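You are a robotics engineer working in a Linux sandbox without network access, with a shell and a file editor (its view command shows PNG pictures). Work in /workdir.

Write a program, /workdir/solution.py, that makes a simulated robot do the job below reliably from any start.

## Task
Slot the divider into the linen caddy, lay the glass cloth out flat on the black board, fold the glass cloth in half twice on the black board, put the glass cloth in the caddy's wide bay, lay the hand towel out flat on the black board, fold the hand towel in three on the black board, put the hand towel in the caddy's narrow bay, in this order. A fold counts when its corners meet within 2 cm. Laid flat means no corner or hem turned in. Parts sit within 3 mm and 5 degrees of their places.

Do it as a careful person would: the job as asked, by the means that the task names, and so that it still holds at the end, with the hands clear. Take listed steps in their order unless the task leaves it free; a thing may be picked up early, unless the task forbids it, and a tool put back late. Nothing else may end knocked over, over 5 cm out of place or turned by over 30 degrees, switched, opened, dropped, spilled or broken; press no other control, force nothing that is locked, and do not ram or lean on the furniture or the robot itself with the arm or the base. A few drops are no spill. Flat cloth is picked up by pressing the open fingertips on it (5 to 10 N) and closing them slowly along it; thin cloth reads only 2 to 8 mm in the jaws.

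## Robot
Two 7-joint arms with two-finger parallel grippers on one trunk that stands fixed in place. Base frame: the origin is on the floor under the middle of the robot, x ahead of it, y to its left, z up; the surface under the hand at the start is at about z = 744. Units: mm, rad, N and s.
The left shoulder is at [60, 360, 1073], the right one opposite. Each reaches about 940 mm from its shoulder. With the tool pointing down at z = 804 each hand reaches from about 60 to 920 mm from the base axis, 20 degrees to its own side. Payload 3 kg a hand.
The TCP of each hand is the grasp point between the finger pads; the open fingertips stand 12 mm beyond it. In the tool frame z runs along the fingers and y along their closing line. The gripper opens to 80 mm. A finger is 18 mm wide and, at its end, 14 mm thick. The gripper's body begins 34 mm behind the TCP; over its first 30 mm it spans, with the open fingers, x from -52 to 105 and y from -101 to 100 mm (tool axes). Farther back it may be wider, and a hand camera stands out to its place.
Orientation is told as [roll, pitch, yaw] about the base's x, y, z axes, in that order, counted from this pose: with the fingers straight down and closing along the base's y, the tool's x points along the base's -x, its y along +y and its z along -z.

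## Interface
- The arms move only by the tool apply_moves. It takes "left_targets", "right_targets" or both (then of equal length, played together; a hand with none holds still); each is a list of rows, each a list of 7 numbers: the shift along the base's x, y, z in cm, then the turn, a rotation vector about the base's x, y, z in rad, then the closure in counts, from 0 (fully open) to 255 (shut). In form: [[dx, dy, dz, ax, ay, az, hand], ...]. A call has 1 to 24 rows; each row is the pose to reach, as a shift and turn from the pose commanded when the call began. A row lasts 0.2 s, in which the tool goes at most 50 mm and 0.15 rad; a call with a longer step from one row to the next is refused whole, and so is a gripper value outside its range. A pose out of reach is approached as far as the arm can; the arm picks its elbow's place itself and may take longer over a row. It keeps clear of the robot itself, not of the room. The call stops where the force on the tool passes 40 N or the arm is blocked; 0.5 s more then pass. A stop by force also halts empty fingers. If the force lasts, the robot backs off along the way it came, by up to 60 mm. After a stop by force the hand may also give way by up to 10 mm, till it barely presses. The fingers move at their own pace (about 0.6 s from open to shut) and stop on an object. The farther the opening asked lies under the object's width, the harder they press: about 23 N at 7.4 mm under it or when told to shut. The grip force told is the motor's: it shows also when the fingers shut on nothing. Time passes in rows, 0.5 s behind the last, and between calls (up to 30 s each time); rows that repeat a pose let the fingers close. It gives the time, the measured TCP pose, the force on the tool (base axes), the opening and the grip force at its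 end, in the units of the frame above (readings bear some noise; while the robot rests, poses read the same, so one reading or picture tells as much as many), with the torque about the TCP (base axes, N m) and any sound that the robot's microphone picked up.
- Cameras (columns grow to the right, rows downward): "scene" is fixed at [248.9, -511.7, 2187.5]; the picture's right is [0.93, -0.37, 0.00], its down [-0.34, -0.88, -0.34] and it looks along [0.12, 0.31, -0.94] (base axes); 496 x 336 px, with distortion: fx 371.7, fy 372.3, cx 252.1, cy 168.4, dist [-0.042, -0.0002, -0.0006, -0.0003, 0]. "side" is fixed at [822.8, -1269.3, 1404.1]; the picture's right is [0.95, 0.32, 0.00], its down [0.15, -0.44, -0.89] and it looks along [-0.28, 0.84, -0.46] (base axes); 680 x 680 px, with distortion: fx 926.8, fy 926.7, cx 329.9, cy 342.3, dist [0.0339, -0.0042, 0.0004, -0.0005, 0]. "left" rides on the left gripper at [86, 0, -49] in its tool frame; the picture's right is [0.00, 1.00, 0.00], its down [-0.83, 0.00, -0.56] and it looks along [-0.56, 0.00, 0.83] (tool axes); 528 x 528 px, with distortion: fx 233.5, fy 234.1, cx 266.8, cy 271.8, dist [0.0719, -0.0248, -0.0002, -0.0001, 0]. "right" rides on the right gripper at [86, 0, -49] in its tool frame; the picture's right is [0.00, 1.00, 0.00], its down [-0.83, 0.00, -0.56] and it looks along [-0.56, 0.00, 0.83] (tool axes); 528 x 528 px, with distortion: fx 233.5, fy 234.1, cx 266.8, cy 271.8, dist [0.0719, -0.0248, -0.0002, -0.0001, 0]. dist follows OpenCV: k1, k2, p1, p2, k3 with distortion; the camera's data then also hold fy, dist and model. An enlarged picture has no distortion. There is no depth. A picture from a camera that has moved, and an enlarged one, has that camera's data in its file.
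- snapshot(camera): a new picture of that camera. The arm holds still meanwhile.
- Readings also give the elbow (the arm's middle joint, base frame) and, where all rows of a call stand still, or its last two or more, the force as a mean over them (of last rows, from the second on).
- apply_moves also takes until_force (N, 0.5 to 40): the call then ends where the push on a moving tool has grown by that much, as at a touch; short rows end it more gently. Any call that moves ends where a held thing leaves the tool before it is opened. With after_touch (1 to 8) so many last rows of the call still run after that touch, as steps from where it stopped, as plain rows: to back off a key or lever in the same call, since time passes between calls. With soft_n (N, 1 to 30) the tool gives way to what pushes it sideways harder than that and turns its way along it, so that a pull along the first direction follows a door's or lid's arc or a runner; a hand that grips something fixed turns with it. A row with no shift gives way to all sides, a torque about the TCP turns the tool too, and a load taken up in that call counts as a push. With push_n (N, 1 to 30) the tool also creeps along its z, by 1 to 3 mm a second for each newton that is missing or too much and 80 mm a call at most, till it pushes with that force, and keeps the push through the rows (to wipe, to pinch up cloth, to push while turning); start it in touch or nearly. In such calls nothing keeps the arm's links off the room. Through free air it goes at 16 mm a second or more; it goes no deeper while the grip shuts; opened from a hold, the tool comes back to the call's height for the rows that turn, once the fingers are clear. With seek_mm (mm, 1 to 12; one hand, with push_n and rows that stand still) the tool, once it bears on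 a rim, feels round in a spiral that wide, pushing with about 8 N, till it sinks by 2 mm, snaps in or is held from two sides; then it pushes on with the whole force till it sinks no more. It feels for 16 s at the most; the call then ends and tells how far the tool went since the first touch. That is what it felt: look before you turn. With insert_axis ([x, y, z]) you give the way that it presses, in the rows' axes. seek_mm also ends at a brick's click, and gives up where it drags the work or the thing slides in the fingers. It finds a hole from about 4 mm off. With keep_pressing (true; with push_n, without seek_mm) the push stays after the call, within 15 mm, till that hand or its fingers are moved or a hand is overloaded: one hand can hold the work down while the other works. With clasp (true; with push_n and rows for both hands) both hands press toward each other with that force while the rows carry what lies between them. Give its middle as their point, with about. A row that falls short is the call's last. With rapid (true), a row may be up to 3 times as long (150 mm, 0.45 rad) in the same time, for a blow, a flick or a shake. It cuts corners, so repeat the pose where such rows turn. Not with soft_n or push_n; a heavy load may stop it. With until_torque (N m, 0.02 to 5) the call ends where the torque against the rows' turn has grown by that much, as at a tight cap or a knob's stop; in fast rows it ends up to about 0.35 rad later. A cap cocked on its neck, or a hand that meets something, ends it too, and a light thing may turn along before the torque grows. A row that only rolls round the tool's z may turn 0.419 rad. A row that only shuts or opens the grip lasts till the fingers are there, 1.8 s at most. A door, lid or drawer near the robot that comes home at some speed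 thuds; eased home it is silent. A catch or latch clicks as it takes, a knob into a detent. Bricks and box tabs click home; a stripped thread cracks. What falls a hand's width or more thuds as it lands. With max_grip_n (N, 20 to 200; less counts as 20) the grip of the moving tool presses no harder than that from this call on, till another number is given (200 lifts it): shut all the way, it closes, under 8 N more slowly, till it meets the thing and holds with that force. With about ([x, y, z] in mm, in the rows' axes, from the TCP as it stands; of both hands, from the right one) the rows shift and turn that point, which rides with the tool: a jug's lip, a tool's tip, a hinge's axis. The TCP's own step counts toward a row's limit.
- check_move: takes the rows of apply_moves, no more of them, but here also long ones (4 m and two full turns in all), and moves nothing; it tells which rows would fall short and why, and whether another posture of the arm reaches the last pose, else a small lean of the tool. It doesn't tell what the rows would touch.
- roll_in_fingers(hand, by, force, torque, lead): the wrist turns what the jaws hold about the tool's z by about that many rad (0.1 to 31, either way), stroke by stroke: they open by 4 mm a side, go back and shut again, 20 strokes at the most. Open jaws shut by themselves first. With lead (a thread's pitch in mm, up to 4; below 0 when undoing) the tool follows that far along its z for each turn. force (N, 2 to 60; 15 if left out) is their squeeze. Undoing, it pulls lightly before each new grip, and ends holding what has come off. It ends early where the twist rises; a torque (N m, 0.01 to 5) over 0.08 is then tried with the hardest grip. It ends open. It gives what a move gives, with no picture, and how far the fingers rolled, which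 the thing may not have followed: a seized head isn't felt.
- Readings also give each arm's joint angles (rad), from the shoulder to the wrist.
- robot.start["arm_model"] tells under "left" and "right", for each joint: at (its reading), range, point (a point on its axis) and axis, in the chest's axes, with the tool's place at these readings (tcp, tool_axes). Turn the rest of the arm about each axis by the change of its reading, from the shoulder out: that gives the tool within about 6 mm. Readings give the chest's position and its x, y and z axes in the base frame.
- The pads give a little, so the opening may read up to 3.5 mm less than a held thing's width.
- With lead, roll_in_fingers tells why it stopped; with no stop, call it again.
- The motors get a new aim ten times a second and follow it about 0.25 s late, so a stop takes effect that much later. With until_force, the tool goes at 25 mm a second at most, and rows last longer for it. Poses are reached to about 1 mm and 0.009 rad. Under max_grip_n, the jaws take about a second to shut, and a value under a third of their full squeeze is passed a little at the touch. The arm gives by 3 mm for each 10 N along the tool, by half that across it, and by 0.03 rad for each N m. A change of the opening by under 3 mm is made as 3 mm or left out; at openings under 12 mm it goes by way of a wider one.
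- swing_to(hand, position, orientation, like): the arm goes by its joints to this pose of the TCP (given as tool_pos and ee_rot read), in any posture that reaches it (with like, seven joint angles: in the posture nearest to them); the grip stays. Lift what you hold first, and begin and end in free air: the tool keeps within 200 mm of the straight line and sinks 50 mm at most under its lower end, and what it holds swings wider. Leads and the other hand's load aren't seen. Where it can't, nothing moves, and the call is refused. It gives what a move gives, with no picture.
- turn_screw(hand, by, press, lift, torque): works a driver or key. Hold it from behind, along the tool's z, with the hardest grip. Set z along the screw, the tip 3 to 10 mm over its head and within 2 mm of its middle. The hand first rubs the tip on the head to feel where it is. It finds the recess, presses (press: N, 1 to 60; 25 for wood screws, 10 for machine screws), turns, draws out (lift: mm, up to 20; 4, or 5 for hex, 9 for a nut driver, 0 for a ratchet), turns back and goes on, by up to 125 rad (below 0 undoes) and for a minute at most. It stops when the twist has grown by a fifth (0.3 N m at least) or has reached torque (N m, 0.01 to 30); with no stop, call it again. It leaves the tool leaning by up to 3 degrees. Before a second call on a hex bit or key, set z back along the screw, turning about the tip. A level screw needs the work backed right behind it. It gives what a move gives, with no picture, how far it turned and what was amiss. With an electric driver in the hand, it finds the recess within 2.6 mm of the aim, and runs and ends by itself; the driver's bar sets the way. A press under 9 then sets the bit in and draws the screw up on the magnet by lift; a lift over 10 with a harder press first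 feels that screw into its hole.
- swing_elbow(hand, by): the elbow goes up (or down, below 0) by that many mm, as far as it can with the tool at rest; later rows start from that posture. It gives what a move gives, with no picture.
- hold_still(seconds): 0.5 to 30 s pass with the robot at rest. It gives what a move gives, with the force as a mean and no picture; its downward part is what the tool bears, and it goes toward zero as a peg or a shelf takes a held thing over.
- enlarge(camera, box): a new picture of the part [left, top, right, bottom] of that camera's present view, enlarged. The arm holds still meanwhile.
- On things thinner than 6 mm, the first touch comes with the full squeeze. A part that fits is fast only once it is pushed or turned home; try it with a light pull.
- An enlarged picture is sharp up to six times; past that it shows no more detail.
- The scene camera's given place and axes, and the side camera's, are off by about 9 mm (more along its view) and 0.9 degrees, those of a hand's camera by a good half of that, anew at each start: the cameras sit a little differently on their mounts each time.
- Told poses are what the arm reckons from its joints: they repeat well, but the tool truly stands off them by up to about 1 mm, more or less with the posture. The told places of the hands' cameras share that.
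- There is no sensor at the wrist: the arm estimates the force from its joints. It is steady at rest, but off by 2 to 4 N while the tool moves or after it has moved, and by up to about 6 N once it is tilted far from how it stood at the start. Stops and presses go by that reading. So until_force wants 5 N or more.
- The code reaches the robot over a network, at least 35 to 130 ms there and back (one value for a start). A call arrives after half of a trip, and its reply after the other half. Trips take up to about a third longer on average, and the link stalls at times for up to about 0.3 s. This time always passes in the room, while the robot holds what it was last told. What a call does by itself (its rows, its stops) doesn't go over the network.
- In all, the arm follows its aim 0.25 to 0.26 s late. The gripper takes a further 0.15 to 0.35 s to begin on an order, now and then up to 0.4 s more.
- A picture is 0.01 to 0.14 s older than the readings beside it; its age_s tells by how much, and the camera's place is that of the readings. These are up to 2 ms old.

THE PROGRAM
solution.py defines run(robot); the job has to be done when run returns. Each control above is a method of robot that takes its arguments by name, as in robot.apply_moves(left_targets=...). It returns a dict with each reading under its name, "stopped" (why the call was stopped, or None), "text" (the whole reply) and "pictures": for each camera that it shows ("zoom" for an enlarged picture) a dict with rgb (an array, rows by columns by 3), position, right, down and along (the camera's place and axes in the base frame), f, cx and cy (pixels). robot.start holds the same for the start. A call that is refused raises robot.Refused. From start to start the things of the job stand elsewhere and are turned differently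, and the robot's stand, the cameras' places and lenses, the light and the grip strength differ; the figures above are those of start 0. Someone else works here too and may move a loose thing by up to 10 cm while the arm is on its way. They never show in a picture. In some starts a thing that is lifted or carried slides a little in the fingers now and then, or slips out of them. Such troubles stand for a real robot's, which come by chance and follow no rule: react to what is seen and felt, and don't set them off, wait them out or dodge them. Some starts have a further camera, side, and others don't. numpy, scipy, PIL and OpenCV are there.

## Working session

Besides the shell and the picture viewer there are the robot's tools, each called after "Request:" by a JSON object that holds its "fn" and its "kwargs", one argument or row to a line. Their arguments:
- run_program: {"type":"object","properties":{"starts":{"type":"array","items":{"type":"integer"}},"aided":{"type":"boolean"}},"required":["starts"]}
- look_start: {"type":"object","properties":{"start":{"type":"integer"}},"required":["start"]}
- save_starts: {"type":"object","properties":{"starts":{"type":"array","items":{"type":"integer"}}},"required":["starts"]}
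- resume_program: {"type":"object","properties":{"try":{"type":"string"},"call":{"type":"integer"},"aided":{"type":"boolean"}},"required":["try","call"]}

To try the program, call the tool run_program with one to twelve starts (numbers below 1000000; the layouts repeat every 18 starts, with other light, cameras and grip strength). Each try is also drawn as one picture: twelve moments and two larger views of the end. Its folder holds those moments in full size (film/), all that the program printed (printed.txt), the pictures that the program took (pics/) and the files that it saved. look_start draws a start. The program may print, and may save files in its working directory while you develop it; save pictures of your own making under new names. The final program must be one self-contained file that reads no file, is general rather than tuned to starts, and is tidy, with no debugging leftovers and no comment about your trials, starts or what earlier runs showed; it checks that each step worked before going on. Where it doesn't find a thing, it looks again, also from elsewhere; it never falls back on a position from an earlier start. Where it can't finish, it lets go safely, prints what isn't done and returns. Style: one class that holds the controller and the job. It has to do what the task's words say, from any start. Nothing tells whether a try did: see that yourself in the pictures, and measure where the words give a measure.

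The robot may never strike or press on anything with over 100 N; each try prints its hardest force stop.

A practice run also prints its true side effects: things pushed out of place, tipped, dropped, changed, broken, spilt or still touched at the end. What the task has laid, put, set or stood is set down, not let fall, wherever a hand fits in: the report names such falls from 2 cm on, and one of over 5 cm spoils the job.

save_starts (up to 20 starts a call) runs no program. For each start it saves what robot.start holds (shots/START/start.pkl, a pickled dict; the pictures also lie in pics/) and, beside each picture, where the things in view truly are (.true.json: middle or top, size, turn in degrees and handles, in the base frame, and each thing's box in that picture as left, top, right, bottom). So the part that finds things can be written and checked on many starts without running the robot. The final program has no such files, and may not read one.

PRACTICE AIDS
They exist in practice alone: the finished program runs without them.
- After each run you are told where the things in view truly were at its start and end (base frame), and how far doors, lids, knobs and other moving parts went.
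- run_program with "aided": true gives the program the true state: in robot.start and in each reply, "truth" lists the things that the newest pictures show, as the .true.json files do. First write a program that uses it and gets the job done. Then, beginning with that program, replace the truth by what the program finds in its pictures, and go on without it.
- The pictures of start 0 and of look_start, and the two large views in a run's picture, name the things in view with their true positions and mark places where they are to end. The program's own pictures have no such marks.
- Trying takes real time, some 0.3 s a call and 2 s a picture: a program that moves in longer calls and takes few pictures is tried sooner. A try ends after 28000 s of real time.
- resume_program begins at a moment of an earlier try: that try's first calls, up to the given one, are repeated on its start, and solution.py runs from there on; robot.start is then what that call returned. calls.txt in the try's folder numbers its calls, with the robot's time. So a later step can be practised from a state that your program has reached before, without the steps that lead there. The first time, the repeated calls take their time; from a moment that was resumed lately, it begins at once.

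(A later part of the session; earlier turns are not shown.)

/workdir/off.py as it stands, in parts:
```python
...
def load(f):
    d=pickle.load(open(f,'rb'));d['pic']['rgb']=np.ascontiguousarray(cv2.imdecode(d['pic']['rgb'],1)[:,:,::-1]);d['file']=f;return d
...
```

```bash
cd /workdir; cat src/b2_cloth.py src/c_motion.py src/d_look.py
```

```text
def prism_mask(view, frame, low, high):
    """The pixels that a box with this footprint covers."""
    rim = np.vstack([points for _, _, points, _ in frame_sides(frame, 15.0, 0.0)])
    pixels = np.vstack([view.pixels(rim, z) for z in (low, high)])
    hull = cv2.convexHull(np.clip(pixels, -20000, 20000).round().astype(np.int32))
    return cv2.fillConvexPoly(np.zeros(view.rgb.shape[:2], np.uint8), hull, 1) > 0


def cloth_likeness(view, cloth, table):
    """For each pixel, above 0 where it has the cloth's colours."""
    rgb = cv2.GaussianBlur(view.rgb.astype(np.float32), (0, 0), 0.7)
    red, green, blue = np.moveaxis(rgb, -1, 0)
    if cloth is HAND_TOWEL:
        return (blue - np.maximum(red, green)) / (blue + 12) - 0.22
    scarlet = (red - green - 2 * np.abs(green - blue)) / (red + 12) - 0.25
    top = is_green(rgb) & prism_mask(view, table, TABLE_Z, TABLE_Z)
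    level = view.level if hasattr(view, "level") else np.percentile(green[top], 60)
    view.level = level
    pale = np.minimum(rgb.min(axis=-1) / level - 0.86, 3 * (0.24 - np.ptp(rgb, axis=-1) / (rgb.max(axis=-1) + 1)))
    pale = np.minimum(pale, 3 * (0.12 - greenness(rgb)))
    pink = np.minimum(red / level - 0.9, (red - green - 2 * np.abs(green - blue)) / (red + 12))
    return np.maximum(np.maximum(scarlet, pale), pink)


class Outline:
    """The outline of a lying cloth, anticlockwise in steps of 1 mm."""

    def __init__(self, points, whole):
        area = cv2.contourArea(points.astype(np.float32), oriented=True)
        loop = np.vstack([points, points[:1]])[::1 if area > 0 else -1]
        run = np.concatenate([[0], np.cumsum(np.linalg.norm(np.diff(loop, axis=0), axis=1))])
        self.points = np.stack([np.interp(np.arange(0, run[-1]), run, loop[:, k]) for k in (0, 1)], -1)
        self.area, self.whole = abs(area), whole
        moments = cv2.moments(self.points.astype(np.float32))
        self.middle = np.array([moments["m10"], moments["m01"]]) / moments["m00"]

    @staticmethod
    def find(view, cloth, table, caddy):
        """The cloth's outline on the table, outside the caddy; None if the view doesn't show it."""
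        likeness = cloth_likeness(view, cloth, table)
        allowed = prism_mask(view, table._replace(size=table.size - 20), TABLE_Z, TABLE_Z)
        allowed &= ~prism_mask(view, caddy._replace(size=caddy.size + 6), TABLE_Z, RIM_Z)
        height, width = allowed.shape
        last_row = min(view.centre[1] + FINGER_ROW * view.focal[1], height) if view.on_hand else height
        allowed[int(last_row):] = False
        likeness = cv2.resize(np.where(allowed, likeness, -0.3).astype(np.float32), None, fx=2, fy=2)
        mask = largest(opened(ndimage.binary_fill_holes(closed(opened(likeness > 0, 1), 3)), 2))
        if mask.sum() < 300:
            return None
        contour = max(cv2.findContours(mask.astype(np.uint8), cv2.RETR_EXTERNAL, cv2.CHAIN_APPROX_NONE)[0], key=len)
        pixels = ndimage.gaussian_filter1d(contour[:, 0] / 2 - 0.25, 1.5, axis=0, mode="wrap")
        whole = bool(np.all((pixels > 2) & (pixels < (width - 3, last_row - 3))))
        outline = Outline(view.on_level(pixels, BOARD_Z + cloth.layer), whole)
        return outline if outline.area > 5000 else None

    def depth(self, xy):
        """How far inside the outline a point lies."""
        return cv2.pointPolygonTest(self.points.astype(np.float32), (float(xy[0]), float(xy[1])), True)

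    def hem(self, index, way, length):
        """The line that fits the outline on one side of a point: a point, its direction, the worst misfit."""
        part = self.points[(index + way * np.arange(5, length)) % len(self.points)]
        middle = part.mean(axis=0)
        along = np.linalg.svd(part - middle, full_matrices=False)[2][0]
        along = along * np.sign(along @ (part[-1] - part[0]))
        return middle, along, float(np.abs((part - middle) @ normal_of(along)).max())

    def tips(self):
        """The outline's points; a true corner is sharp and square, between straight hems."""
        def bend(span):
            back, ahead = self.points - np.roll(self.points, span, 0), np.roll(self.points, -span, 0) - self.points
            return wrap(np.arctan2(*ahead.T[::-1]) - np.arctan2(*back.T[::-1]))

        sharp = bend(6) + bend(14)
        peaks = (sharp == ndimage.maximum_filter1d(sharp, 25, mode="wrap")) & (sharp > 1.2)
        tips = []
        for index in np.flatnonzero(peaks):
            at = self.points[index]
            (first, one, rough_one), (second, two, rough_two) = self.hem(index, -1, 24), self.hem(index, 1, 24)
            angle = np.arccos(np.clip(one @ two, -1, 1))
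            trust = 0.0
            if 0.7 < angle < 2.3:
                meet = first + one * np.linalg.solve(np.array([one, -two]).T, second - first)[0]
                blunt = np.linalg.norm(self.points - meet, axis=1).min()
                doubt = ((angle - np.pi / 2) / 0.25) ** 2 + (max(blunt - 1.8, 0) / 1.5) ** 2
                trust = float(np.exp(-doubt - (max(rough_one, rough_two) / 2.0) ** 2))
                at = meet if trust > 0.3 else at
            near = self.points[(index + np.array([-45, -30, 30, 45])) % len(self.points)]
            inward = unit(one + two) if trust > 0.5 else unit(near.mean(axis=0) - at)
            tips.append(Tip(at, inward, 0.1 + 0.85 * trust))
        return tips

    def rectangle(self, yaw):
        """The rectangle that fits best, its first side nearest to a direction, and the worst gap between the two."""
        frame = Frame.around(self.points, yaw)
        for _ in range(2):
            local = frame.local(self.points)
            bounds, slopes = np.zeros((2, 2)), []
            for axis in (0, 1):
                for k, sign in enumerate((-1, 1)):
                    side = local[(sign * local[:, axis] > 0) & (np.abs(local[:, 1 - axis]) < 0.38 * frame.size[1 - axis])]
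                    if len(side) < 10:
                        return frame, np.inf
                    slope, bounds[axis, k] = np.polyfit(side[:, 1 - axis], side[:, axis], 1)
                    slopes.append((slope if axis else -slope, len(side) ** 2))
            turned = np.average([s for s, _ in slopes], weights=[w for _, w in slopes])
            frame = Frame(frame.world(bounds.mean(axis=1)), frame.yaw + np.arctan(turned), np.diff(bounds).ravel())
        return frame, float(np.abs(frame.outside(self.points)).max())


class LinenJob:
    """The controller and the job."""

    def __init__(self, robot):
        self.robot = robot
        self.state = robot.start
        chest = np.array(robot.start["chest position"])
        self.shoulder = {h: chest + robot.start["arm_model"][h]["point"][0] for h in HANDS}
        self.opening = {h: 80.0 for h in HANDS}
        self.sunk = {h: 0.0 for h in HANDS}
        self.mount = {h: np.zeros(6) for h in HANDS}
        self.table = self.board = self.caddy = None
        self.heaps = {}

    # ------------------------------------------------------------------ arm geometry

    def tcp(self, hand):
        return np.array(self.state[hand + "_tool_pos"], float)

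    def axes(self, hand):
        return Rotation.from_euler("xyz", self.state[hand + "_ee_rot"]).as_matrix() @ TOOL_DOWN

    def width(self, hand):
        return float(self.state[hand + "_width"])

    def force(self, hand):
        return np.array(self.state[hand + "_force"], float)

    def bearing(self, hand, at):
        return angle_of(np.asarray(at)[:2] - self.shoulder[hand][:2])

    def pose(self, hand):
        """The present pose, with the yaw counted within the wrist's range."""
        at, axes = self.tcp(hand), self.axes(hand)
        cross = np.cross(-UP, axes[:, 2])
        lean = unit(cross) * np.arctan2(np.linalg.norm(cross), -axes[2, 2])
        yaw = angle_of((turn(-lean) @ axes @ TOOL_DOWN)[:, 0])
        middle = self.bearing(hand, at) + SIDE[hand] * np.mean(YAW_RANGE)
        return Pose(at, middle + wrap(yaw - middle), self.opening[hand], lean)

    def yaws(self, hand, at, yaw, period=np.pi):
        """Those of the equivalent yaws that the wrist can take at a place."""
        bearing = self.bearing(hand, at)
        options = bearing + wrap(yaw - bearing, period) + period * np.arange(-2, 3)
        return [y for y in options if YAW_RANGE[0] <= SIDE[hand] * (y - bearing) <= YAW_RANGE[1]]

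    def needed_lean(self, hand, at):
        """The least outward lean of the fingers with which a place is reached; None if there is none."""
        offset = np.asarray(at) - self.shoulder[hand]
        tilt = np.linspace(-0.7, 1.3, 401)
        out = np.hypot(*offset[:2]) - HAND_LENGTH * np.sin(tilt) - WRIST_OFFSET * np.cos(tilt)
        up = offset[2] + HAND_LENGTH * np.cos(tilt) - WRIST_OFFSET * np.sin(tilt)
        span = np.hypot(out, up)
        fits = tilt[(span <= WRIST_FAR) & (span >= WRIST_NEAR) & (out >= WRIST_OUT)]
        return float(fits[np.argmin(np.abs(fits))]) if len(fits) else None

    def lean_for(self, hand, at):
        tilt = self.needed_lean(hand, at)
        if tilt is None:
            raise Trouble("a place is out of the %s hand's reach" % hand)
        return at_height(-normal_of(heading(self.bearing(hand, at))) * tilt, 0.0)

    def arm_spheres(self, hand, pose):
        """Spheres (x, y, z, radius) that cover forearm, wrist, gripper and camera in a pose."""
        lean = self.lean_for(hand, pose.at) if pose.lean is None else pose.lean
        axes, shoulder = tool_axes(pose.yaw, lean), self.shoulder[hand]
        along = axes[:, 2]
        flange = pose.at - HAND_LENGTH * along
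        inward = shoulder - flange
        wrist = flange + WRIST_OFFSET * unit(inward - (inward @ along) * along)
        span, ahead = np.linalg.norm(wrist - shoulder), unit(wrist - shoulder)
        foot = (UPPER_ARM ** 2 - FOREARM ** 2 + span ** 2) / (2 * span)
        elbow = shoulder + foot * ahead + np.sqrt(max(UPPER_ARM ** 2 - foot ** 2, 0)) * unit(UP - ahead[2] * ahead)
        links = [[*(elbow + t * (wrist - elbow)), 70] for t in np.linspace(0, 1, 7)]
        parts = np.array([[0, 0, -250, 52], [0, 0, -200, 52], [0, 0, -150, 52], [0, 0, -110, 52], [0, 0, -65, 48],
                          [0, 40, -65, 36], [0, -40, -65, 36], [0, 76, -65, 34], [0, -76, -65, 34],
                          [88, 0, -55, 28], [0, 18, -5, 18], [0, -18, -5, 18]], float)
        parts[:, :3] = pose.at + parts[:, :3] @ axes.T
        return np.vstack([links, parts])

    def arm_gap(self, left, right):
        """The clearance between the two arms in these poses."""
        a, b = self.arm_spheres("left", left), self.arm_spheres("right", right)
        return float((np.linalg.norm(a[:, None, :3] - b[None, :, :3], axis=2) - a[:, None, 3] - b[None, :, 3]).min())

    # ------------------------------------------------------------------ moving

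    def apply(self, rows, **options):
        """Play rows of (TCP, tool axes, opening) for one hand or both."""
        for hand, poses in rows.items():
            axes = self.axes(hand)
            origin = self.tcp(hand) + self.sunk[hand] * axes[:, 2]
            options[hand + "_targets"] = [
                [*((at - origin) / 10).tolist(), *turn_between(axes, aim).tolist(), int(round(255 * (1 - gap / 80)))]
                for at, aim, gap in poses]
        self.state = self.robot.apply_moves(**options)
        for hand, poses in rows.items():
            self.opening[hand] = poses[-1][2]
            self.sunk[hand] = 0.3 * options.get("push_n", 0.0)
        return self.state["stopped"]

    def leg(self, hand, start, end, count):
        """Rows that lead from one pose to the next."""
        rest = start.lean - self.lean_for(hand, start.at) if end.lean is None else None
        rows = []
        for t in np.arange(count + 1) / count:
            at = start.at + t * (end.at - start.at)
            if end.lean is None:
                lean = self.lean_for(hand, at) + (1 - t) * rest
            else:
                lean = start.lean + t * (end.lean - start.lean)
            rows.append((at, tool_axes(start.yaw + t * (end.yaw - start.yaw), lean), end.opening))
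        return rows, end._replace(lean=lean)

    def move(self, ways, pace=44.0, **options):
        """Lead the hands through their lists of poses, at so many mm a row. Returns why it stopped, if it did."""
        rapid = pace > 46
        turn_pace = 0.36 if rapid else 0.135
        now = {hand: self.pose(hand) for hand in ways}
        rows = {hand: [] for hand in ways}
        for goals in zip(*ways.values()):
            goals = {hand: Pose(now[hand].at if goal.at is None else np.asarray(goal.at, float),
                                now[hand].yaw if goal.yaw is None else goal.yaw,
                                now[hand].opening if goal.opening is None else goal.opening, goal.lean)
                     for hand, goal in zip(ways, goals)}
            count = max(1, *(int(np.ceil(np.linalg.norm(goals[h].at - now[h].at) / pace)) for h in ways))
            while True:
                legs = {hand: self.leg(hand, now[hand], goals[hand], count) for hand in ways}
                widest = max(np.linalg.norm(turn_between(a[1], b[1]))
                             for part, _ in legs.values() for a, b in zip(part, part[1:]))
                if widest <= turn_pace:
                    break
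                count = max(count + 1, int(count * widest / turn_pace))
            for hand, (part, now[hand]) in legs.items():
                rows[hand] += part[1:]
        if rapid:
            options["rapid"] = True
        for first in range(0, len(rows[next(iter(ways))]), 24):
            part = {hand: rows[hand][first:first + 24] for hand in ways}
            stopped = self.apply(part, **options)
            if stopped:
                return stopped
            if any(np.linalg.norm(self.tcp(hand) - part[hand][-1][0]) > 12 for hand in ways):
                return "fell short"
        return None

    def go(self, ways, pace=44.0):
        """A move that has to arrive."""
        stopped = self.move(ways, pace)
        if stopped:
            raise Trouble("a move ended early: %s" % stopped)

    def grip(self, hands, openings, **options):
        """Work the fingers where the hands stand."""
        return self.apply({hand: [(self.tcp(hand) + self.sunk[hand] * self.axes(hand)[:, 2], self.axes(hand), gap)
                                  for gap in openings] for hand in hands}, **options)

    def rest_pose(self, hand):
        at = at_height(self.shoulder[hand][:2] + 400 * heading(0.75 * SIDE[hand]), 1080)
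        return Pose(at, 0.0, 80.0)

    def camera_pose(self, hand, eye, yaw, tilt):
        """The pose that puts a hand's camera at a place, the fingers tilted back under it by an angle."""
        lean = at_height(normal_of(heading(yaw)) * tilt, 0.0)
        return Pose(eye - tool_axes(yaw, lean) @ CAMERA_MOUNT, yaw, 80.0, lean)

    def reaches(self, hand, pose):
        along = tool_axes(pose.yaw, pose.lean)[:, 2]
        offset = pose.at - HAND_LENGTH * along - self.shoulder[hand]
        wrist = offset - WRIST_OFFSET * unit(offset - (offset @ along) * along)
        twist = SIDE[hand] * (pose.yaw - self.bearing(hand, pose.at))
        return (WRIST_NEAR <= np.linalg.norm(wrist) <= WRIST_FAR and np.hypot(*wrist[:2]) >= WRIST_OUT
                and YAW_RANGE[0] <= twist <= YAW_RANGE[1])

    # ------------------------------------------------------------------ looking

    def picture(self, camera):
        return View(self.robot.snapshot(camera=camera)["pictures"][camera], self.mount.get(camera))

    def enlarged(self, camera, view, points, z, margin):
        """A closer view of the part of a view that holds these points."""
        pixels = np.vstack([view.pixels(points + margin * heading(a), z) for a in np.arange(8) * np.pi / 4])
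        limit = view.rgb.shape[1::-1]
        box = np.concatenate([np.clip(pixels.min(axis=0), 0, limit), np.clip(pixels.max(axis=0), 0, limit)])
        reply = self.robot.enlarge(camera=camera, box=[int(v) for v in box])
        return View(reply["pictures"]["zoom"], self.mount.get(camera))

    def view_pose(self, hand, target, height, twists=(0.0, 0.5, -0.5)):
        """A pose from which a hand's camera looks down on a place, and how far it has to stand off."""
        bearing = self.bearing(hand, target)
        for back in (0, -40, 40, -80, 80, -120, 120, -160, 160, 200, 240, 280, 320, 360, 400, 450, 500, 600):
            for tilt in (0.35, 0.2, 0.05):
                for yaw in bearing - SIDE[hand] * np.array(twists):
                    eye = target - heading(yaw) * height * np.tan(0.37 - tilt) - heading(bearing) * back
                    aside = back * np.cos(yaw - bearing) / height
                    pose = self.camera_pose(hand, at_height(eye, BOARD_Z + height), yaw, tilt - 0.8 * np.arctan(aside))
                    if self.reaches(hand, pose):
                        return pose, float(np.linalg.norm(eye - target))
        raise Trouble("no view of a place from the %s hand" % hand)

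    def travel(self, goals):
        """Take empty hands to poses by way of free air; a hand without one is parked."""
        goals = {hand: goals.get(hand) or self.rest_pose(hand) for hand in HANDS}
        now = {hand: self.pose(hand) for hand in HANDS}

        def high(pose):
            return pose._replace(at=np.maximum(pose.at, (-np.inf, -np.inf, TRAVEL_Z)), lean=None if pose.at[2] < TRAVEL_Z else pose.lean)

        def between(hand, t):
            a, b = high(now[hand]), high(goals[hand])
            return Pose(a.at + t * (b.at - a.at), a.yaw + t * (b.yaw - a.yaw))

        stages = [{h: high(now[h]) for h in HANDS}] if min(p.at[2] for p in now.values()) < TRAVEL_Z - 30 else []
        gaps = [self.arm_gap(between("left", t), between("right", t)) for t in np.linspace(0, 1, 11)]
        if min(gaps) < min(40, gaps[0] - 2, gaps[-1] - 2):
            stages.append({h: self.rest_pose(h)._replace(yaw=self.bearing(h, self.rest_pose(h).at) + now[h].yaw
                                                         - self.bearing(h, now[h].at)) for h in HANDS})
            stages.append({h: self.rest_pose(h)._replace(yaw=self.bearing(h, self.rest_pose(h).at) + goals[h].yaw
                                                         - self.bearing(h, goals[h].at)) for h in HANDS})
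        if min(p.at[2] for p in goals.values()) < TRAVEL_Z:
            stages.append({h: high(goals[h]) for h in HANDS})
        self.go({h: [stage[h] for stage in stages + [goals]] for h in HANDS}, 100.0)

    def look(self, hand, target, height, twists=(0.0, 0.5, -0.5)):
        self.travel({hand: self.view_pose(hand, target, height, twists)[0]})
        return self.picture(hand)

    def find_workplace(self):
        """Find table, board and caddy, and true up the hand cameras on the board's edges."""
        self.travel({})
        scene = self.picture("scene")
        self.table, self.board, self.caddy = survey(scene)
        if self.board is None or self.caddy is None:
            raise Trouble("the board or the caddy isn't seen")
        rough = self.board
        shots = []
        for hand, offset, height, twist in (("left", (0, 0), 430, 0.0), ("left", (-170, 170), 230, 1.2),
                                            ("left", (60, 190), 260, -1.0), ("right", (0, 0), 430, 0.0),
                                            ("right", (-170, 130), 220, 1.4), ("right", (170, -170), 220, 2.4),
                                            ("right", (170, -170), 220, -1.2)):
            shots.append((hand, self.look(hand, rough.world(offset), height, (twist,)).picture))
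        shots += [(hand, self.robot.start["pictures"][hand]) for hand in HANDS]
        self.board, self.mount, misfit = calibrate(shots, rough, self.mount)
        self.log("calibrated", self.board, self.mount, misfit)
        shift = self.board.corners()[2] - rough.corners()[2]
        self.table = self.table._replace(middle=self.table.middle + shift, yaw=self.board.yaw)
        self.caddy = Frame(self.board.world((-95, -433)), self.board.yaw, np.array([306.0, 374.0]))

    def find_cloth(self, cloth, near=None):
        """The cloth's outline, seen from above by a hand; it is sought near a place first, then everywhere."""
        places = [near, None] + [self.table.world((x, y)) for y in (450, 0, -450) for x in (-120, 120)]
        for place in places[near is None:]:
            if place is None:
                self.travel({})
                rough = Outline.find(self.picture("scene"), cloth, self.table, self.caddy)
                if rough is None:
                    continue
                place = rough.middle
            for height in (470.0, 520.0, 560.0):
                hand = min(HANDS, key=lambda h: self.view_pose(h, place, height)[1]
                           + 0.05 * np.linalg.norm(place - self.shoulder[h][:2]))
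                view = self.look(hand, place, height)
                outline = Outline.find(view, cloth, self.table, self.caddy)
                if outline is None:
                    break
                place = Frame.around(outline.points).middle
                if outline.whole:
                    close = self.enlarged(hand, view, outline.points, BOARD_Z, 25.0)
                    if hasattr(view, "level"):
                        close.level = view.level
                    return Outline.find(close, cloth, self.table, self.caddy) or outline
        raise Trouble("the %s isn't seen" % cloth.name)
```

```bash
cd /workdir; cat src/e_pinch.py src/f_spread.py src/dev.py exp/e4.py off.py
```

```text
    # ------------------------------------------------------------------ pinching cloth

    def surface(self, xy):
        return BOARD_Z if self.board.outside(xy) < 25 else TABLE_Z

    def clears(self, pose):
        """Whether gripper and camera keep off the table and the caddy's rim in a pose."""
        under = pose.at + UNDERSIDE @ tool_axes(pose.yaw, pose.lean).T
        return bool(np.all(under[:, 2] > np.where(self.caddy.outside(under) < 6, RIM_Z + 1.5, BOARD_Z + 12)))

    def touch_poses(self, hand, xy, closing, z):
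        """Poses with the fingertips level on a place, closing along a direction; they lean only where they must."""
        poses = []
        for yaw in self.yaws(hand, xy, angle_of(closing) - np.pi / 2):
            for pitch in np.outer(np.arange(8) * 0.06, (1, -1)).ravel()[1:]:
                lean = at_height(normal_of(heading(yaw)) * pitch, 0.0)
                at = at_height(xy, z + 9 * abs(np.sin(pitch))) - FINGERTIP * tool_axes(yaw, lean)[:, 2]
                pose = Pose(at, yaw, None, lean)
                if self.reaches(hand, pose) and self.clears(pose):
                    poses.append(pose)
                    break
        return poses

    def tip_poses(self, hand, tip):
        """Ways to pinch a tip of the cloth, each with how awkward it is."""
        xy = tip.at + TIP_DEPTH * tip.inward
        options = []
        for skew in (0.0, 0.4, -0.4, 0.8, -0.8):
            closing = heading(angle_of(tip.inward) + np.pi / 2 + skew)
            options += [(0.5 * abs(skew) + 3 * np.linalg.norm(pose.lean), pose._replace(opening=TIP_OPENING))
                        for pose in self.touch_poses(hand, xy, closing, self.surface(xy) + 2)]
        return options

    def holds(self, hand):
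        return self.opening[hand] == 0 and self.width(hand) > 0.45

    def pinch(self, poses, slack):
        """Press the open fingertips on the cloth, from slack mm above the poses on, and close them along it."""
        self.travel({h: p._replace(at=p.at + 70 * UP) for h, p in poses.items()})
        self.move({h: [p._replace(at=p.at + (slack + 12) * UP), p._replace(at=p.at + slack * UP)] for h, p in poses.items()}, 30.0)
        opening = max(p.opening for p in poses.values())
        stopped = self.grip(poses, [opening] * int(3 + slack / 3) + list(np.linspace(opening, 0, 7)[1:]), push_n=7.0)
        if stopped:
            self.grip(poses, [0.0])
        self.log("pinched", [(h, self.tcp(h), self.width(h), self.state[h + "_finger_force"]) for h in poses])

    def let_go(self, hands, away=(0.0, 0.0)):
        """Open the fingers and draw them off the cloth."""
        self.grip(hands, [20.0, 45.0])
        self.move({h: [Pose(self.tcp(h) + at_height(away, 35)), Pose(self.tcp(h) + at_height(away, 110))] for h in hands})

    # ------------------------------------------------------------------ spreading

    def room(self, xy, cloth):
        """How far points are from the table's edge, the caddy and the other cloth."""
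        gaps = [25 - self.table.outside(xy), self.caddy.outside(xy)]
        gaps += [heap.outside(xy) for other, heap in self.heaps.items() if other != cloth.name]
        return np.min(gaps, axis=0)

    def strain(self, hand, xy):
        """How far points on the table lie outside the ring in which a hand works upright."""
        span = np.linalg.norm(xy - self.shoulder[hand][:2], axis=-1)
        return np.maximum(span - 760, 0) + np.maximum(345 - span, 0)

    def plan_place(self, cloth, depth, width, on_board):
        """Where to lay a sheet: its first side leads away from the robot, and each hand reaches its two corners."""
        ticks = np.arange(-200, 201, 4.0)
        middles = self.board.world(np.stack(np.meshgrid(ticks, ticks), -1).reshape(-1, 1, 2))
        best = None
        for turned in np.arange(-3, 9) * 0.1:
            sheet = Frame(np.zeros(2), self.board.yaw + turned, np.array([depth, width]))
            corners = middles + sheet.corners()
            grips = middles + sheet._replace(size=sheet.size - 40).corners()
            rim = np.concatenate([corners, (corners + np.roll(corners, 1, axis=1)) / 2], axis=1)
            overhang = self.board.outside(corners)
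            cost = (self.strain("right", grips[:, :2]).sum(axis=1) + self.strain("left", grips[:, 2:]).sum(axis=1)
                    + 0.3 * np.maximum(60 - self.room(rim, cloth), 0).max(axis=1)
                    + (0.02 if on_board else 0.001) * (np.maximum(overhang + 25, 0) ** 2).sum(axis=1)
                    + (10 * np.maximum(overhang, 0).sum(axis=1) if on_board else
                       np.maximum(40 - self.room(rim, cloth), 0).sum(axis=1))
                    + 0.03 * np.linalg.norm(middles[:, 0] - self.board.middle, axis=1) + 15 * abs(turned))
            if best is None or cost.min() < best[0]:
                best = cost.min(), sheet._replace(middle=middles[np.argmin(cost), 0])
        return best[1]

    def plan_trail(self, cloth, hand, length):
        """Where one hand starts and ends drawing the cloth out, so that each end comes to lie by one hand."""
        ticks = np.arange(-300, 301, 20.0)
        middles = self.board.world(np.stack(np.meshgrid(ticks, ticks), -1).reshape(-1, 1, 2))
        best = None
        for turned in np.arange(0, 8) * 0.1:
            way = SIDE[hand] * normal_of(heading(self.board.yaw + turned))
            line = middles + np.linspace(-length / 2, length / 2, 7)[:, None] * way
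            start = line[:, 0] - 70 * way
            cost = (self.strain(hand, line[:, -1]) + self.strain(OTHER[hand], line[:, 0])
                    + 3 * np.maximum(np.linalg.norm(start - self.shoulder[hand][:2], axis=1) - 840, 0)
                    + np.maximum(110 - self.room(line, cloth), 0).sum(axis=1) + np.maximum(50 - self.room(start, cloth), 0)
                    + 0.2 * np.linalg.norm(middles[:, 0] - self.board.middle, axis=1) + 20 * turned)
            k = np.argmin(cost)
            if best is None or cost[k] < best[0]:
                best = cost[k], start[k], line[k, -1]
        return best[1:]

    def trail(self, cloth, hand, pose):
        """Lift the cloth by one tip and draw it out; the end that trails is a corner. Returns hints at corners."""
        self.pinch({hand: pose}, 12.0)
        self.move({hand: [Pose(self.tcp(hand) + 100 * UP)]})
        if not self.holds(hand):
            return None
        length = np.hypot(cloth.long, cloth.short) - TIP_DEPTH
        start, end = self.plan_trail(cloth, hand, length)
        top = BOARD_Z + length + 20
        twist = np.clip(pose.yaw - self.bearing(hand, pose.at), -1.2, 1.2)
        points = [at_height(0.8 * pose.at[:2] + 0.2 * start, top - 100), at_height(start, top),
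                  at_height(start, top - 40), at_height(end + 0.15 * (start - end), BOARD_Z + 70), at_height(end, BOARD_Z + 28)]
        way = [Pose(at, self.bearing(hand, at) + twist) for at in points]
        if not self.move({hand: way[:2]}) and self.holds(hand):
            self.dbg("hang")
            self.move({hand: way[2:]}, 40.0)
        self.set_down([hand], 15 * unit(end - start))
        return end, unit(start - end)

    def set_down(self, hands, away=(0.0, 0.0)):
        """Lower what the hands still hold to the table, then let go."""
        if any(self.holds(h) and self.tcp(h)[2] > BOARD_Z + 60 for h in hands):
            self.move({h: [Pose(at_height(self.tcp(h), RIM_Z - 10))] for h in hands}, 35.0)
        self.let_go(hands, away)

    def pair_way(self, poses, middle, facing, height):
        """The way of two hands, at a steady distance, from their pinches to where the cloth hangs between them."""
        first = {h: poses[h].at[:2] for h in HANDS}
        centre, across = (first["left"] + first["right"]) / 2, first["left"] - first["right"]
        swing = wrap(facing + np.pi / 2 - angle_of(across))
        ways = {h: [] for h in HANDS}
        for t, rise in ((0.0, 0.25), (0.15, 0.65), (0.4, 0.9), (0.7, 1.0), (1.0, 1.0)):
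            for h in HANDS:
                at = centre + t * (middle - centre) + SIDE[h] * np.linalg.norm(across) / 2 * heading(angle_of(across) + t * swing)
                bearing = self.bearing(h, at)
                yaw = bearing + SIDE[h] * np.clip(SIDE[h] * (poses[h].yaw + t * swing - bearing), YAW_RANGE[0] + 0.4 * t, YAW_RANGE[1] - 0.4 * t)
                ways[h].append(Pose(at_height(at, BOARD_Z + rise * height), yaw))
        return ways, max(abs(ways[h][-1].yaw - poses[h].yaw - swing) for h in HANDS) + 0.3 * abs(swing)

    def plan_pair(self, tips, middle, facing, height):
        """How to take two tips, one in each hand: awkwardness, pinch poses and way up; None if it can't be done."""
        choices = []
        for left, right in (tips, tips[::-1]):
            if (left.at - right.at) @ normal_of(heading(facing)) > -0.3 * np.linalg.norm(left.at - right.at):
                rights = self.tip_poses("right", right)
                for cost_left, pose_left in self.tip_poses("left", left):
                    for cost_right, pose_right in rights:
                        poses = {"left": pose_left, "right": pose_right}
                        ways, cost = self.pair_way(poses, middle, facing, height)
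                        choices.append((cost + cost_left + cost_right, poses, ways))
        for cost, poses, ways in sorted(choices, key=lambda c: c[0]):
            if all(self.needed_lean(h, p.at) is not None for h in HANDS for p in ways[h]) and all(
                    self.arm_gap(*pair) > 12 for pair in [poses.values(), *zip(*ways.values())]):
                return cost, poses, ways
        return None

    def pull_taut(self, limit):
        """Part the hands until the cloth between them pulls; returns their distance."""
        across = self.tcp("left") - self.tcp("right")
        gain = (limit - np.linalg.norm(across)) / 2
        if gain > 0:
            self.move({h: [Pose(self.tcp(h) + SIDE[h] * gain * unit(across))] for h in HANDS}, max(4.0, gain / 23.5), until_force=5.0)
        span = np.linalg.norm(self.tcp("left") - self.tcp("right"))
        self.log("taut", span, [(self.force(h), self.width(h)) for h in HANDS])
        return float(span)

    def lay(self, cloth, place, span):
        """Lay the cloth that hangs between the hands on a place, drawing it away from the robot."""
        depth = place.size[0] - 20
        end = place.size[0] / 2 - 20
        profile = [(end - depth - LAY_DRAG, depth + 35), (end - depth - LAY_DRAG + 30, depth), (end - 70, 60), (end, 24)]

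        def way(part):
            return {h: [Pose(at_height(place.world((x, SIDE[h] * span / 2)), BOARD_Z + z)) for x, z in part] for h in HANDS}

        if not self.move(way(profile[:1])):
            self.dbg("before lay")
            self.move(way(profile[1:]), 35.0)
        self.set_down(HANDS, 15 * place.axes[0])

    def hang_out(self, cloth, poses, ways):
        """Lift the cloth by two tips, pull it taut and lay it down. Returns hints at corners."""
        self.pinch(poses, 9.0)
        self.move({h: ways[h][:1] for h in HANDS})
        if not all(map(self.holds, HANDS)) or self.move({h: ways[h][1:] for h in HANDS}):
            self.set_down(HANDS)
            return None
        diagonal = np.hypot(cloth.long, cloth.short)
        span = self.pull_taut(diagonal - 30) - 8
        self.dbg("taut")
        if not all(map(self.holds, HANDS)):
            self.set_down(HANDS)
            return None
        if span > (cloth.long + diagonal) / 2 - 55:
            place = self.plan_place(cloth, cloth.long * cloth.short / diagonal + 20, span + 40, False)
        elif span > (cloth.long + cloth.short) / 2 - 50:
            place = self.plan_place(cloth, cloth.short, cloth.long, True)
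        else:
            place = self.plan_place(cloth, cloth.long, cloth.short, False)
        self.log("lay", place)
        self.lay(cloth, place, span)
        return place

    def lies_flat(self, cloth, outline):
        """The cloth's rectangle if it lies flat with all its corners and hems out, else None."""
        frame, gap = outline.rectangle(self.board.yaw)
        short, long = np.sort(frame.size)
        corners = max(np.linalg.norm(outline.points - corner, axis=1).min() for corner in frame.corners())
        self.log("flat?", frame, gap, corners, outline.area / cloth.long / cloth.short)
        if gap < 9 and corners < 12 and abs(long - cloth.long) < 25 and abs(short - cloth.short) < 25:
            return frame
        return None

    def spread(self, cloth):
        """Lay a cloth out flat on the board; returns its rectangle."""
        near, ends, missed = None, [], []
        home = self.plan_place(cloth, cloth.short, cloth.long, True)
        for attempt in range(self.tries):
            outline = self.find_cloth(cloth, near)
            sheet = self.lies_flat(cloth, outline)
            tips = outline.tips()
            for way, trust in ends:
                k = max(range(len(tips)), key=lambda i: tips[i].at @ way + 25 * tips[i].trust)
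                tips[k] = tips[k]._replace(trust=max(tips[k].trust, trust))
            tips = [t._replace(trust=t.trust * 0.5 ** sum(np.linalg.norm(t.at - m) < 50 for m in missed)) for t in tips]
            self.dbg("look", outline=outline.points, tips=[tuple(t) for t in tips], cloth=cloth.name)
            if sheet is not None and sheet.size[1] > sheet.size[0]:
                return sheet
            pairs = []
            for i, one in enumerate(tips):
                for two in tips[:i]:
                    apart = np.linalg.norm(one.at - two.at)
                    fit = 1.0 if -60 < apart - cloth.long < 15 else 0.3 + 0.3 * min(apart / cloth.long, 1)
                    if apart > 170 and one.trust * two.trust > 0.3:
                        pairs.append((one.trust * two.trust * fit, one, two))
            plans = []
            for worth, *pair in sorted(pairs, key=lambda p: -p[0])[:5]:
                plan = self.plan_pair(pair, home.world((-cloth.short / 2, 0)), home.yaw, cloth.long + 10)
                if plan:
                    plans.append((worth * np.exp(-0.25 * plan[0]), *plan[1:]))
            ends = []
            if plans:
                worth, poses, ways = max(plans, key=lambda p: p[0])
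                self.dbg("pair", worth=worth, poses={h: tuple(p) for h, p in poses.items()})
                place = self.hang_out(cloth, poses, ways)
                if place is None:
                    missed += [p.at[:2] for p in poses.values()]
                    near = outline.middle
                else:
                    missed, near = [], place.middle
                    ends = [(unit(place.axes[0] + side * place.axes[1]), 0.6) for side in (-1, 1)]
                continue
            options = [(tip.trust + 0.002 * np.linalg.norm(tip.at - outline.middle) - 0.3 * cost
                        - 0.03 * abs(pose.yaw - self.bearing(hand, pose.at)) - 0.002 * self.strain(hand, self.board.middle), hand, pose, tip)
                       for tip in tips for hand in HANDS for cost, pose in self.tip_poses(hand, tip)]
            if not options:
                raise Trouble("no part of the %s can be pinched" % cloth.name)
            worth, hand, pose, tip = max(options, key=lambda o: o[0])
            self.dbg("single", worth=worth, poses={hand: tuple(pose)})
            laid = self.trail(cloth, hand, pose)
            if laid is None:
                missed.append(pose.at[:2])
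                near = outline.middle
            else:
                end, way = laid
                missed, near = [], end + way * cloth.long / 2
                ends = [(way, 0.75), (-way, tip.trust)]
        raise Trouble("the %s would not lie flat" % cloth.name)

import time, pickle, traceback, json
SX=[565.0,598.6,427.3,406.1,672.8,473.4,507.5,462.2,483.9,519.6,600.4,652.7,624.2,567.9,403.9,617.8,408.6,547.0]
np.set_printoptions(precision=1,suppress=True,linewidth=200)
class Spy:
    def __init__(s,robot):
        s.r=robot;s.start=robot.start;s.Refused=robot.Refused;s.truth={};s.n=0;s.t0=time.time();s.t=robot.start.get('time_s',0);s.f=open('log.txt','w');s.g=open('texts.txt','w');s.last=robot.start;s.note(robot.start)
    def note(s,o):
        for x in o.get('truth') or []: s.truth[x['name']]=x
        if 'time_s' in o: s.t=o['time_s'];s.last=o
    def log(s,*a): print('[%d %.0f|%.0f]'%(s.n,s.t,time.time()-s.t0),*a,file=s.f,flush=True)
    def __getattr__(s,name):
        def call(**kw):
            o=getattr(s.r,name)(**kw);s.n+=1;s.note(o)
            print('#',s.n,name,{k:(v if 'targets' not in k else (len(v),np.round(v[-1],2).tolist())) for k,v in kw.items()},'\n',o['text'],file=s.g,flush=True)
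            for n in('glass cloth','hand towel'):
                if n in s.truth: print('T',n,s.truth[n]['own_corners'],file=s.g,flush=True)
            if o.get('stopped'): s.log('STOPPED',o['stopped'])
            for c,p in (o.get('pictures') or {}).items():
                q=dict(p);q['rgb']=cv2.imencode('.png',p['rgb'][:,:,::-1])[1]
                pickle.dump(dict(pic=q,cam=kw.get('camera'),truth=s.truth,state={k:v for k,v in s.last.items() if k not in('pictures','truth','text','arm_model')},extra=s.extra()),open('p%04d.pkl'%s.n,'wb'))
            return o
        return call
class Dev(LinenJob):
    def __init__(s,robot):
        spy=Spy(robot);spy.extra=lambda:{k:(tuple(v) if isinstance(v,tuple) else v) for k,v in vars(s).items() if k in('mount','board','caddy','table','slot')}
        if 'arm_model' not in robot.start:
            spy.start=dict(robot.hold_still(seconds=.5));spy.note(spy.start);spy.start['arm_model']={h:{'point':[[60,360*SIDE[h],0]]} for h in HANDS}
        super().__init__(spy);s.log=spy.log;s.T=spy.truth
        s.k=int(np.argmin(np.abs(np.array(SX)-spy.start['left_tool_pos'][0])))
    tries=7;cur='glass cloth';sidepics=('taut',)
    def dbg(s,tag,**kw):
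        t=s.T.get(s.cur)
        s.log('DBG',tag,{k:(round(v,2) if isinstance(v,float) else v) for k,v in kw.items() if k in('worth',)},*( (np.array(t['own_corners']).astype(int).tolist(),t['lies_open']) if t else ()))
        pickle.dump(dict(tag=tag,n=s.robot.n,truth=t,**kw),open('d%04d_%s.pkl'%(s.robot.n,tag.replace(' ','_')),'wb'))
        if tag in s.sidepics:
            try: s.robot.snapshot(camera='side')
            except Exception: pass
    def own(s,n): return np.array(s.T[n]['own_corners'])
def run(robot):
    j=Exp(robot)
    try: j.main()
    except Exception: j.log('EXC',traceback.format_exc())
    j.log('END')
class Exp(Dev):
    tries=6
    def main(s):
        s.find_workplace()
        s.log('board err',s.board.middle-s.T['black board']['top'][:2])
        cloth,other=(GLASS_CLOTH,HAND_TOWEL) if s.k%2==0 else (HAND_TOWEL,GLASS_CLOTH)
        s.cur=cloth.name
        s.heaps[other.name]=Frame.around(np.array(s.T[other.name]['corners'])[:,:2])
        s.robot.extra=lambda:{k:(tuple(v) if isinstance(v,tuple) else v) for k,v in vars(s).items() if k in('mount','board','caddy','table')}
        s.log('FLAT',s.spread(cloth))
import glob,pickle,os,sys,time
import numpy as np,cv2
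from mont import *
np.set_printoptions(precision=2,suppress=True,linewidth=200)
for f in sorted(glob.glob('/workdir/src/[a-y]*_*.py')): pass
_src=''.join(open(f).read() for f in sorted(glob.glob('/workdir/src/[a-y]*_*.py')))
open('/tmp/core_src.py','w').write(_src)
exec(compile(_src,'/tmp/core_src.py','exec'))
def load(f):
    d=pickle.load(open(f,'rb'));d['pic']['rgb']=np.ascontiguousarray(cv2.imdecode(d['pic']['rgb'],1)[:,:,::-1]);d['file']=f;return d
def loadrun(r): return [load(f) for f in sorted(glob.glob(r+'/p*.pkl'))]
```

```bash
cd /workdir; cat mont.py show.py; ls runs/006_start1 | head -80; cat runs/006_start1/log.txt | cut -c1-250; python3 -c "
import json;d=json.load(open([f for f in __import__('glob').glob('shots/0/**/*.true.json',recursive=True)][0]));print(json.dumps(d)[:3500])"
```

```text
import cv2,numpy as np
def montage(ims,cols,scale=1.0,labels=None):
    h=max(i.shape[0] for i in ims);w=max(i.shape[1] for i in ims)
    rows=(len(ims)+cols-1)//cols
    M=np.zeros((rows*h,cols*w,3),np.uint8)
    for k,i in enumerate(ims):
        if i.ndim==2:i=np.dstack([i]*3)
        i=np.ascontiguousarray(i).copy()
        if labels is not None: cv2.putText(i,str(labels[k]),(5,22),0,0.7,(255,255,0),2)
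        M[k//cols*h:k//cols*h+i.shape[0],k%cols*w:k%cols*w+i.shape[1]]=i
    if scale!=1:M=cv2.resize(M,None,fx=scale,fy=scale,interpolation=cv2.INTER_AREA if scale<1 else cv2.INTER_CUBIC)
    return M
def save(n,M): cv2.imwrite(n,M[:,:,::-1] if M.ndim==3 else M)
import sys,glob,cv2,os
from mont import *
# usage: show.py out cols size files...
out,cols,size=sys.argv[1],int(sys.argv[2]),int(sys.argv[3])
fs=sys.argv[4:]
ims=[]
for f in fs:
    i=cv2.imread(f)[:,:,::-1];k=size/max(i.shape[:2]);ims.append(cv2.resize(i,None,fx=k,fy=k,interpolation=cv2.INTER_AREA if k<1 else cv2.INTER_CUBIC))
save('view/'+out+'.png',montage(ims,cols,1,[os.path.basename(f)[:-4] for f in fs]))
calls.txt
d0021_look.pkl
d0021_single.pkl
d0026_hang.pkl
d0032_look.pkl
d0032_pair.pkl
d0039_taut.pkl
d0041_before_lay.pkl
d0047_look.pkl
d0047_pair.pkl
d0053_taut.pkl
d0055_before_lay.pkl
d0061_look.pkl
d0061_pair.pkl
d0068_taut.pkl
d0070_before_lay.pkl
d0076_look.pkl
film
film.png
log.txt
p0002.pkl
p0004.pkl
p0006.pkl
p0008.pkl
p0010.pkl
p0012.pkl
p0014.pkl
p0016.pkl
p0018.pkl
p0020.pkl
p0021.pkl
p0031.pkl
p0032.pkl
p0040.pkl
p0046.pkl
p0047.pkl
p0054.pkl
p0060.pkl
p0061.pkl
p0069.pkl
p0075.pkl
p0076.pkl
pics
printed.txt
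solution.py
texts.txt
[16 22|61] calibrated Frame(middle=array([675. , -21.6]), yaw=np.float64(0.001012138091428508), size=array([519.7, 439.9])) {'left': array([ 3.3, -3.2,  5.2,  0. ,  0. ,  0. ]), 'right': array([ 2.1,  0.1, -2.1,  0. , -0. , -0. ])} 0.1245158509696324
[16 22|61] board err [-0.   0.4]
[21 32|78] flat? Frame(middle=array([808.2, 320.2]), yaw=np.float64(0.16516006529083124), size=array([137.9, 221. ])) 25.85297863992406 36.5334825108504 0.31184830219347753
[21 32|78] DBG look {} [[829, 296, 743], [851, 204, 771], [877, 267, 758], [822, 449, 749]] 0.32
[21 32|78] DBG single {'worth': np.float64(1.07)} [[829, 296, 743], [851, 204, 771], [877, 267, 758], [822, 449, 749]] 0.32
[24 39|93] pinched [('left', array([813.4, 423.3, 755.7]), 4.0, 29.8)]
[26 45|116] DBG hang {} [[731, -280, 848], [617, -241, 751], [675, -215, 951], [682, -197, 1176]] 0.14
[32 54|144] flat? Frame(middle=array([566.8,  26.8]), yaw=np.float64(0.024600328286941517), size=array([161.8, 288.5])) 83.64844118331587 61.55862150197105 0.5305116644229685
[32 54|144] DBG look {} [[688, 2, 748], [509, -162, 757], [572, 70, 752], [470, 252, 747]] 0.55
[32 54|144] DBG pair {'worth': np.float64(0.73)} [[688, 2, 748], [509, -162, 757], [572, 70, 752], [470, 252, 747]] 0.55
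[35 64|161] STOPPED stopped in row 11 (left hand): the force on the tool passed its limit at 40 N (the readings are from after the stop); the commanded pose is now the measured one
[36 66|168] pinched [('left', array([482.3, 224.4, 752.6]), 5.0, 30.4), ('right', array([661.5,   2.6, 760. ]), 4.6, 29.7)]
[39 71|189] STOPPED stopped in row 3 (left hand): the force on the tool changed by as much as was asked; the commanded pose now lies on the row's line, as far along as the tool got
[39 71|189] taut 292.2001711156241 [(array([ 1.8, -2.1, -1.9]), 4.6), (array([1.4, 3.4, 0.1]), 4.6)]
[39 71|189] DBG taut {} [[569, -189, 1111], [496, -194, 916], [528, -66, 1102], [553, 151, 1109]] 0.21
[40 71|192] lay Frame(middle=array([675. , -21.6]), yaw=np.float64(0.001012138091428508), size=array([250., 360.]))
[41 73|198] DBG before lay {} [[500, -187, 1005], [435, -195, 808], [461, -65, 989], [484, 148, 1004]] 0.22
[47 82|247] flat? Frame(middle=array([680.8, -69.5]), yaw=np.float64(0.03647297916754032), size=array([216.9, 238.7])) 102.71378177904081 67.90027681008634 0.6142232398855965
[47 82|247] DBG look {} [[806, -181, 756], [569, -202, 752], [753, -80, 752], [787, 150, 759]] 0.63
[47 82|248] DBG pair {'worth': np.float64(0.36)} [[806, -181, 756], [569, -202, 752], [753, -80, 752], [787, 150, 759]] 0.63
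[50 97|306] pinched [('left', array([782.2, 128.8, 756.3]), 2.6, 29.9), ('right', array([ 788.9, -164.2,  758.9]), 5.0, 30.1)]
[53 103|345] STOPPED stopped in row 3 (right hand): the force on the tool changed by as much as was asked; the commanded pose now lies on the row's line, as far along as the tool got
[53 103|345] taut 302.00187085513227 [(array([ 0.7, -1.4, -1.7]), 2.6), (array([ 1.4,  3.3, -2.6]), 5.0)]
[53 103|345] DBG taut {} [[568, -188, 1120], [493, -199, 917], [533, 21, 983], [557, 148, 1121]] 0.18
[54 103|348] lay Frame(middle=array([675. , -21.6]), yaw=np.float64(0.001012138091428508), size=array([250., 360.]))
[55 105|361] DBG before lay {} [[498, -185, 1014], [418, -199, 812], [463, 20, 873], [486, 143, 1016]] 0.21
[61 114|399] flat? Frame(middle=array([669.4, -32.9]), yaw=np.float64(0.07222200027480948), size=array([239.4, 310.1])) 35.51205428743263 41.50188138346297 0.8211248406785774
[61 114|399] DBG look {} [[798, -186, 764], [564, -197, 752], [603, 6, 752], [793, 153, 759]] 0.83
[61 114|399] DBG pair {'worth': np.float64(0.36)} [[798, -186, 764], [564, -197, 752], [603, 6, 752], [793, 153, 759]] 0.83
[64 121|420] STOPPED stopped in row 9 (right hand): the force on the tool passed its limit at 40 N (the readings are from after the stop); the commanded pose is now the measured one
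[65 126|448] pinched [('left', array([780.1, 136.7, 759.4]), 3.0, 30.6), ('right', array([ 784.7, -169.2,  756.5]), 6.6, 4.4)]
[68 132|475] STOPPED stopped in row 4 (left hand): the force on the tool changed by as much as was asked; the commanded pose now lies on the row's line, as far along as the tool got
[68 132|475] taut 319.3125428165952 [(array([ 0.8, -3.5, -1.2]), 3.0), (array([1.3, 3.1, 0.4]), 6.3)]
[68 132|475] DBG taut {} [[562, -193, 1123], [518, -194, 907], [527, 153, 926], [559, 147, 1124]] 0.18
[69 132|478] lay Frame(middle=array([675. , -21.6]), yaw=np.float64(0.001012138091428508), size=array([250., 360.]))
[70 133|485] DBG before lay {} [[493, -189, 1015], [440, -190, 801], [436, 153, 825], [491, 145, 1020]] 0.21
[76 141|522] flat? Frame(middle=array([666. , -15.8]), yaw=np.float64(0.008936450826546058), size=array([244.7, 350. ])) 8.177773346582583 9.89713489214561 0.9518841959908113
[76 141|522] DBG look {} [[795, -187, 748], [556, -195, 752], [554, 160, 757], [793, 156, 747]] 0.97
[76 141|522] FLAT Frame(middle=array([666. , -15.8]), yaw=np.float64(0.008936450826546058), size=array([244.7, 350. ]))
[76 141|522] END
{"time_s": 0.0, "things": [{"name": "divider", "centre": [645.0, -396.0, 766.0], "size": [12.0, 288.0, 52.0], "yaw": 7.0, "tilt": 0, "foot_top_z": [740.0, 792.0], "box": [396, 404, 434, 587]}, {"name": "glass cloth", "centre": [469.0, 423.0, 774.0], "corners": [[394.0, 489.0, 741.0], [467.0, 313.0, 750.0], [541.0, 404.0, 762.0], [476.0, 505.0, 793.0]], "top_z": 847.0, "own_corners": [[475.0, 414.0, 741.0], [467.0, 313.0, 750.0], [530.0, 410.0, 741.0], [394.0, 489.0, 741.0]], "lies_open": 0.13, "box": [395, 188, 459, 264]}, {"name": "black board", "top": [525.0, 28.0, 744.0], "size": [436.0, 516.0], "yaw": -90.0}, {"name": "caddy's wide bay",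 "top": [430.0, -486.0, 746.0], "size": [196.0, 290.0], "yaw": -90.0}, {"name": "hand towel", "centre": [700.0, 366.0, 762.0], "corners": [[640.0, 462.0, 756.0], [676.0, 259.0, 756.0], [784.0, 334.0, 750.0], [716.0, 499.0, 747.0]], "top_z": 807.0, "own_corners": [[729.0, 361.0, 743.0], [747.0, 269.0, 770.0], [781.0, 346.0, 762.0], [716.0, 499.0, 747.0]], "lies_open": 0.31, "box": [503, 236, 585, 291]}, {"name": "caddy's narrow bay", "top": [430.0, -301.0, 746.0], "size": [150.0, 290.0], "yaw": -90.0}, {"name": "linen caddy", "centre": [430.0, -405.0, 767.0], "size": [374.0, 306.0, 55.0], "yaw": -90.0, "tilt": 0, "foot_top_z": [740.0, 795.0], "box": [44, 352, 403, 605]}]}
```

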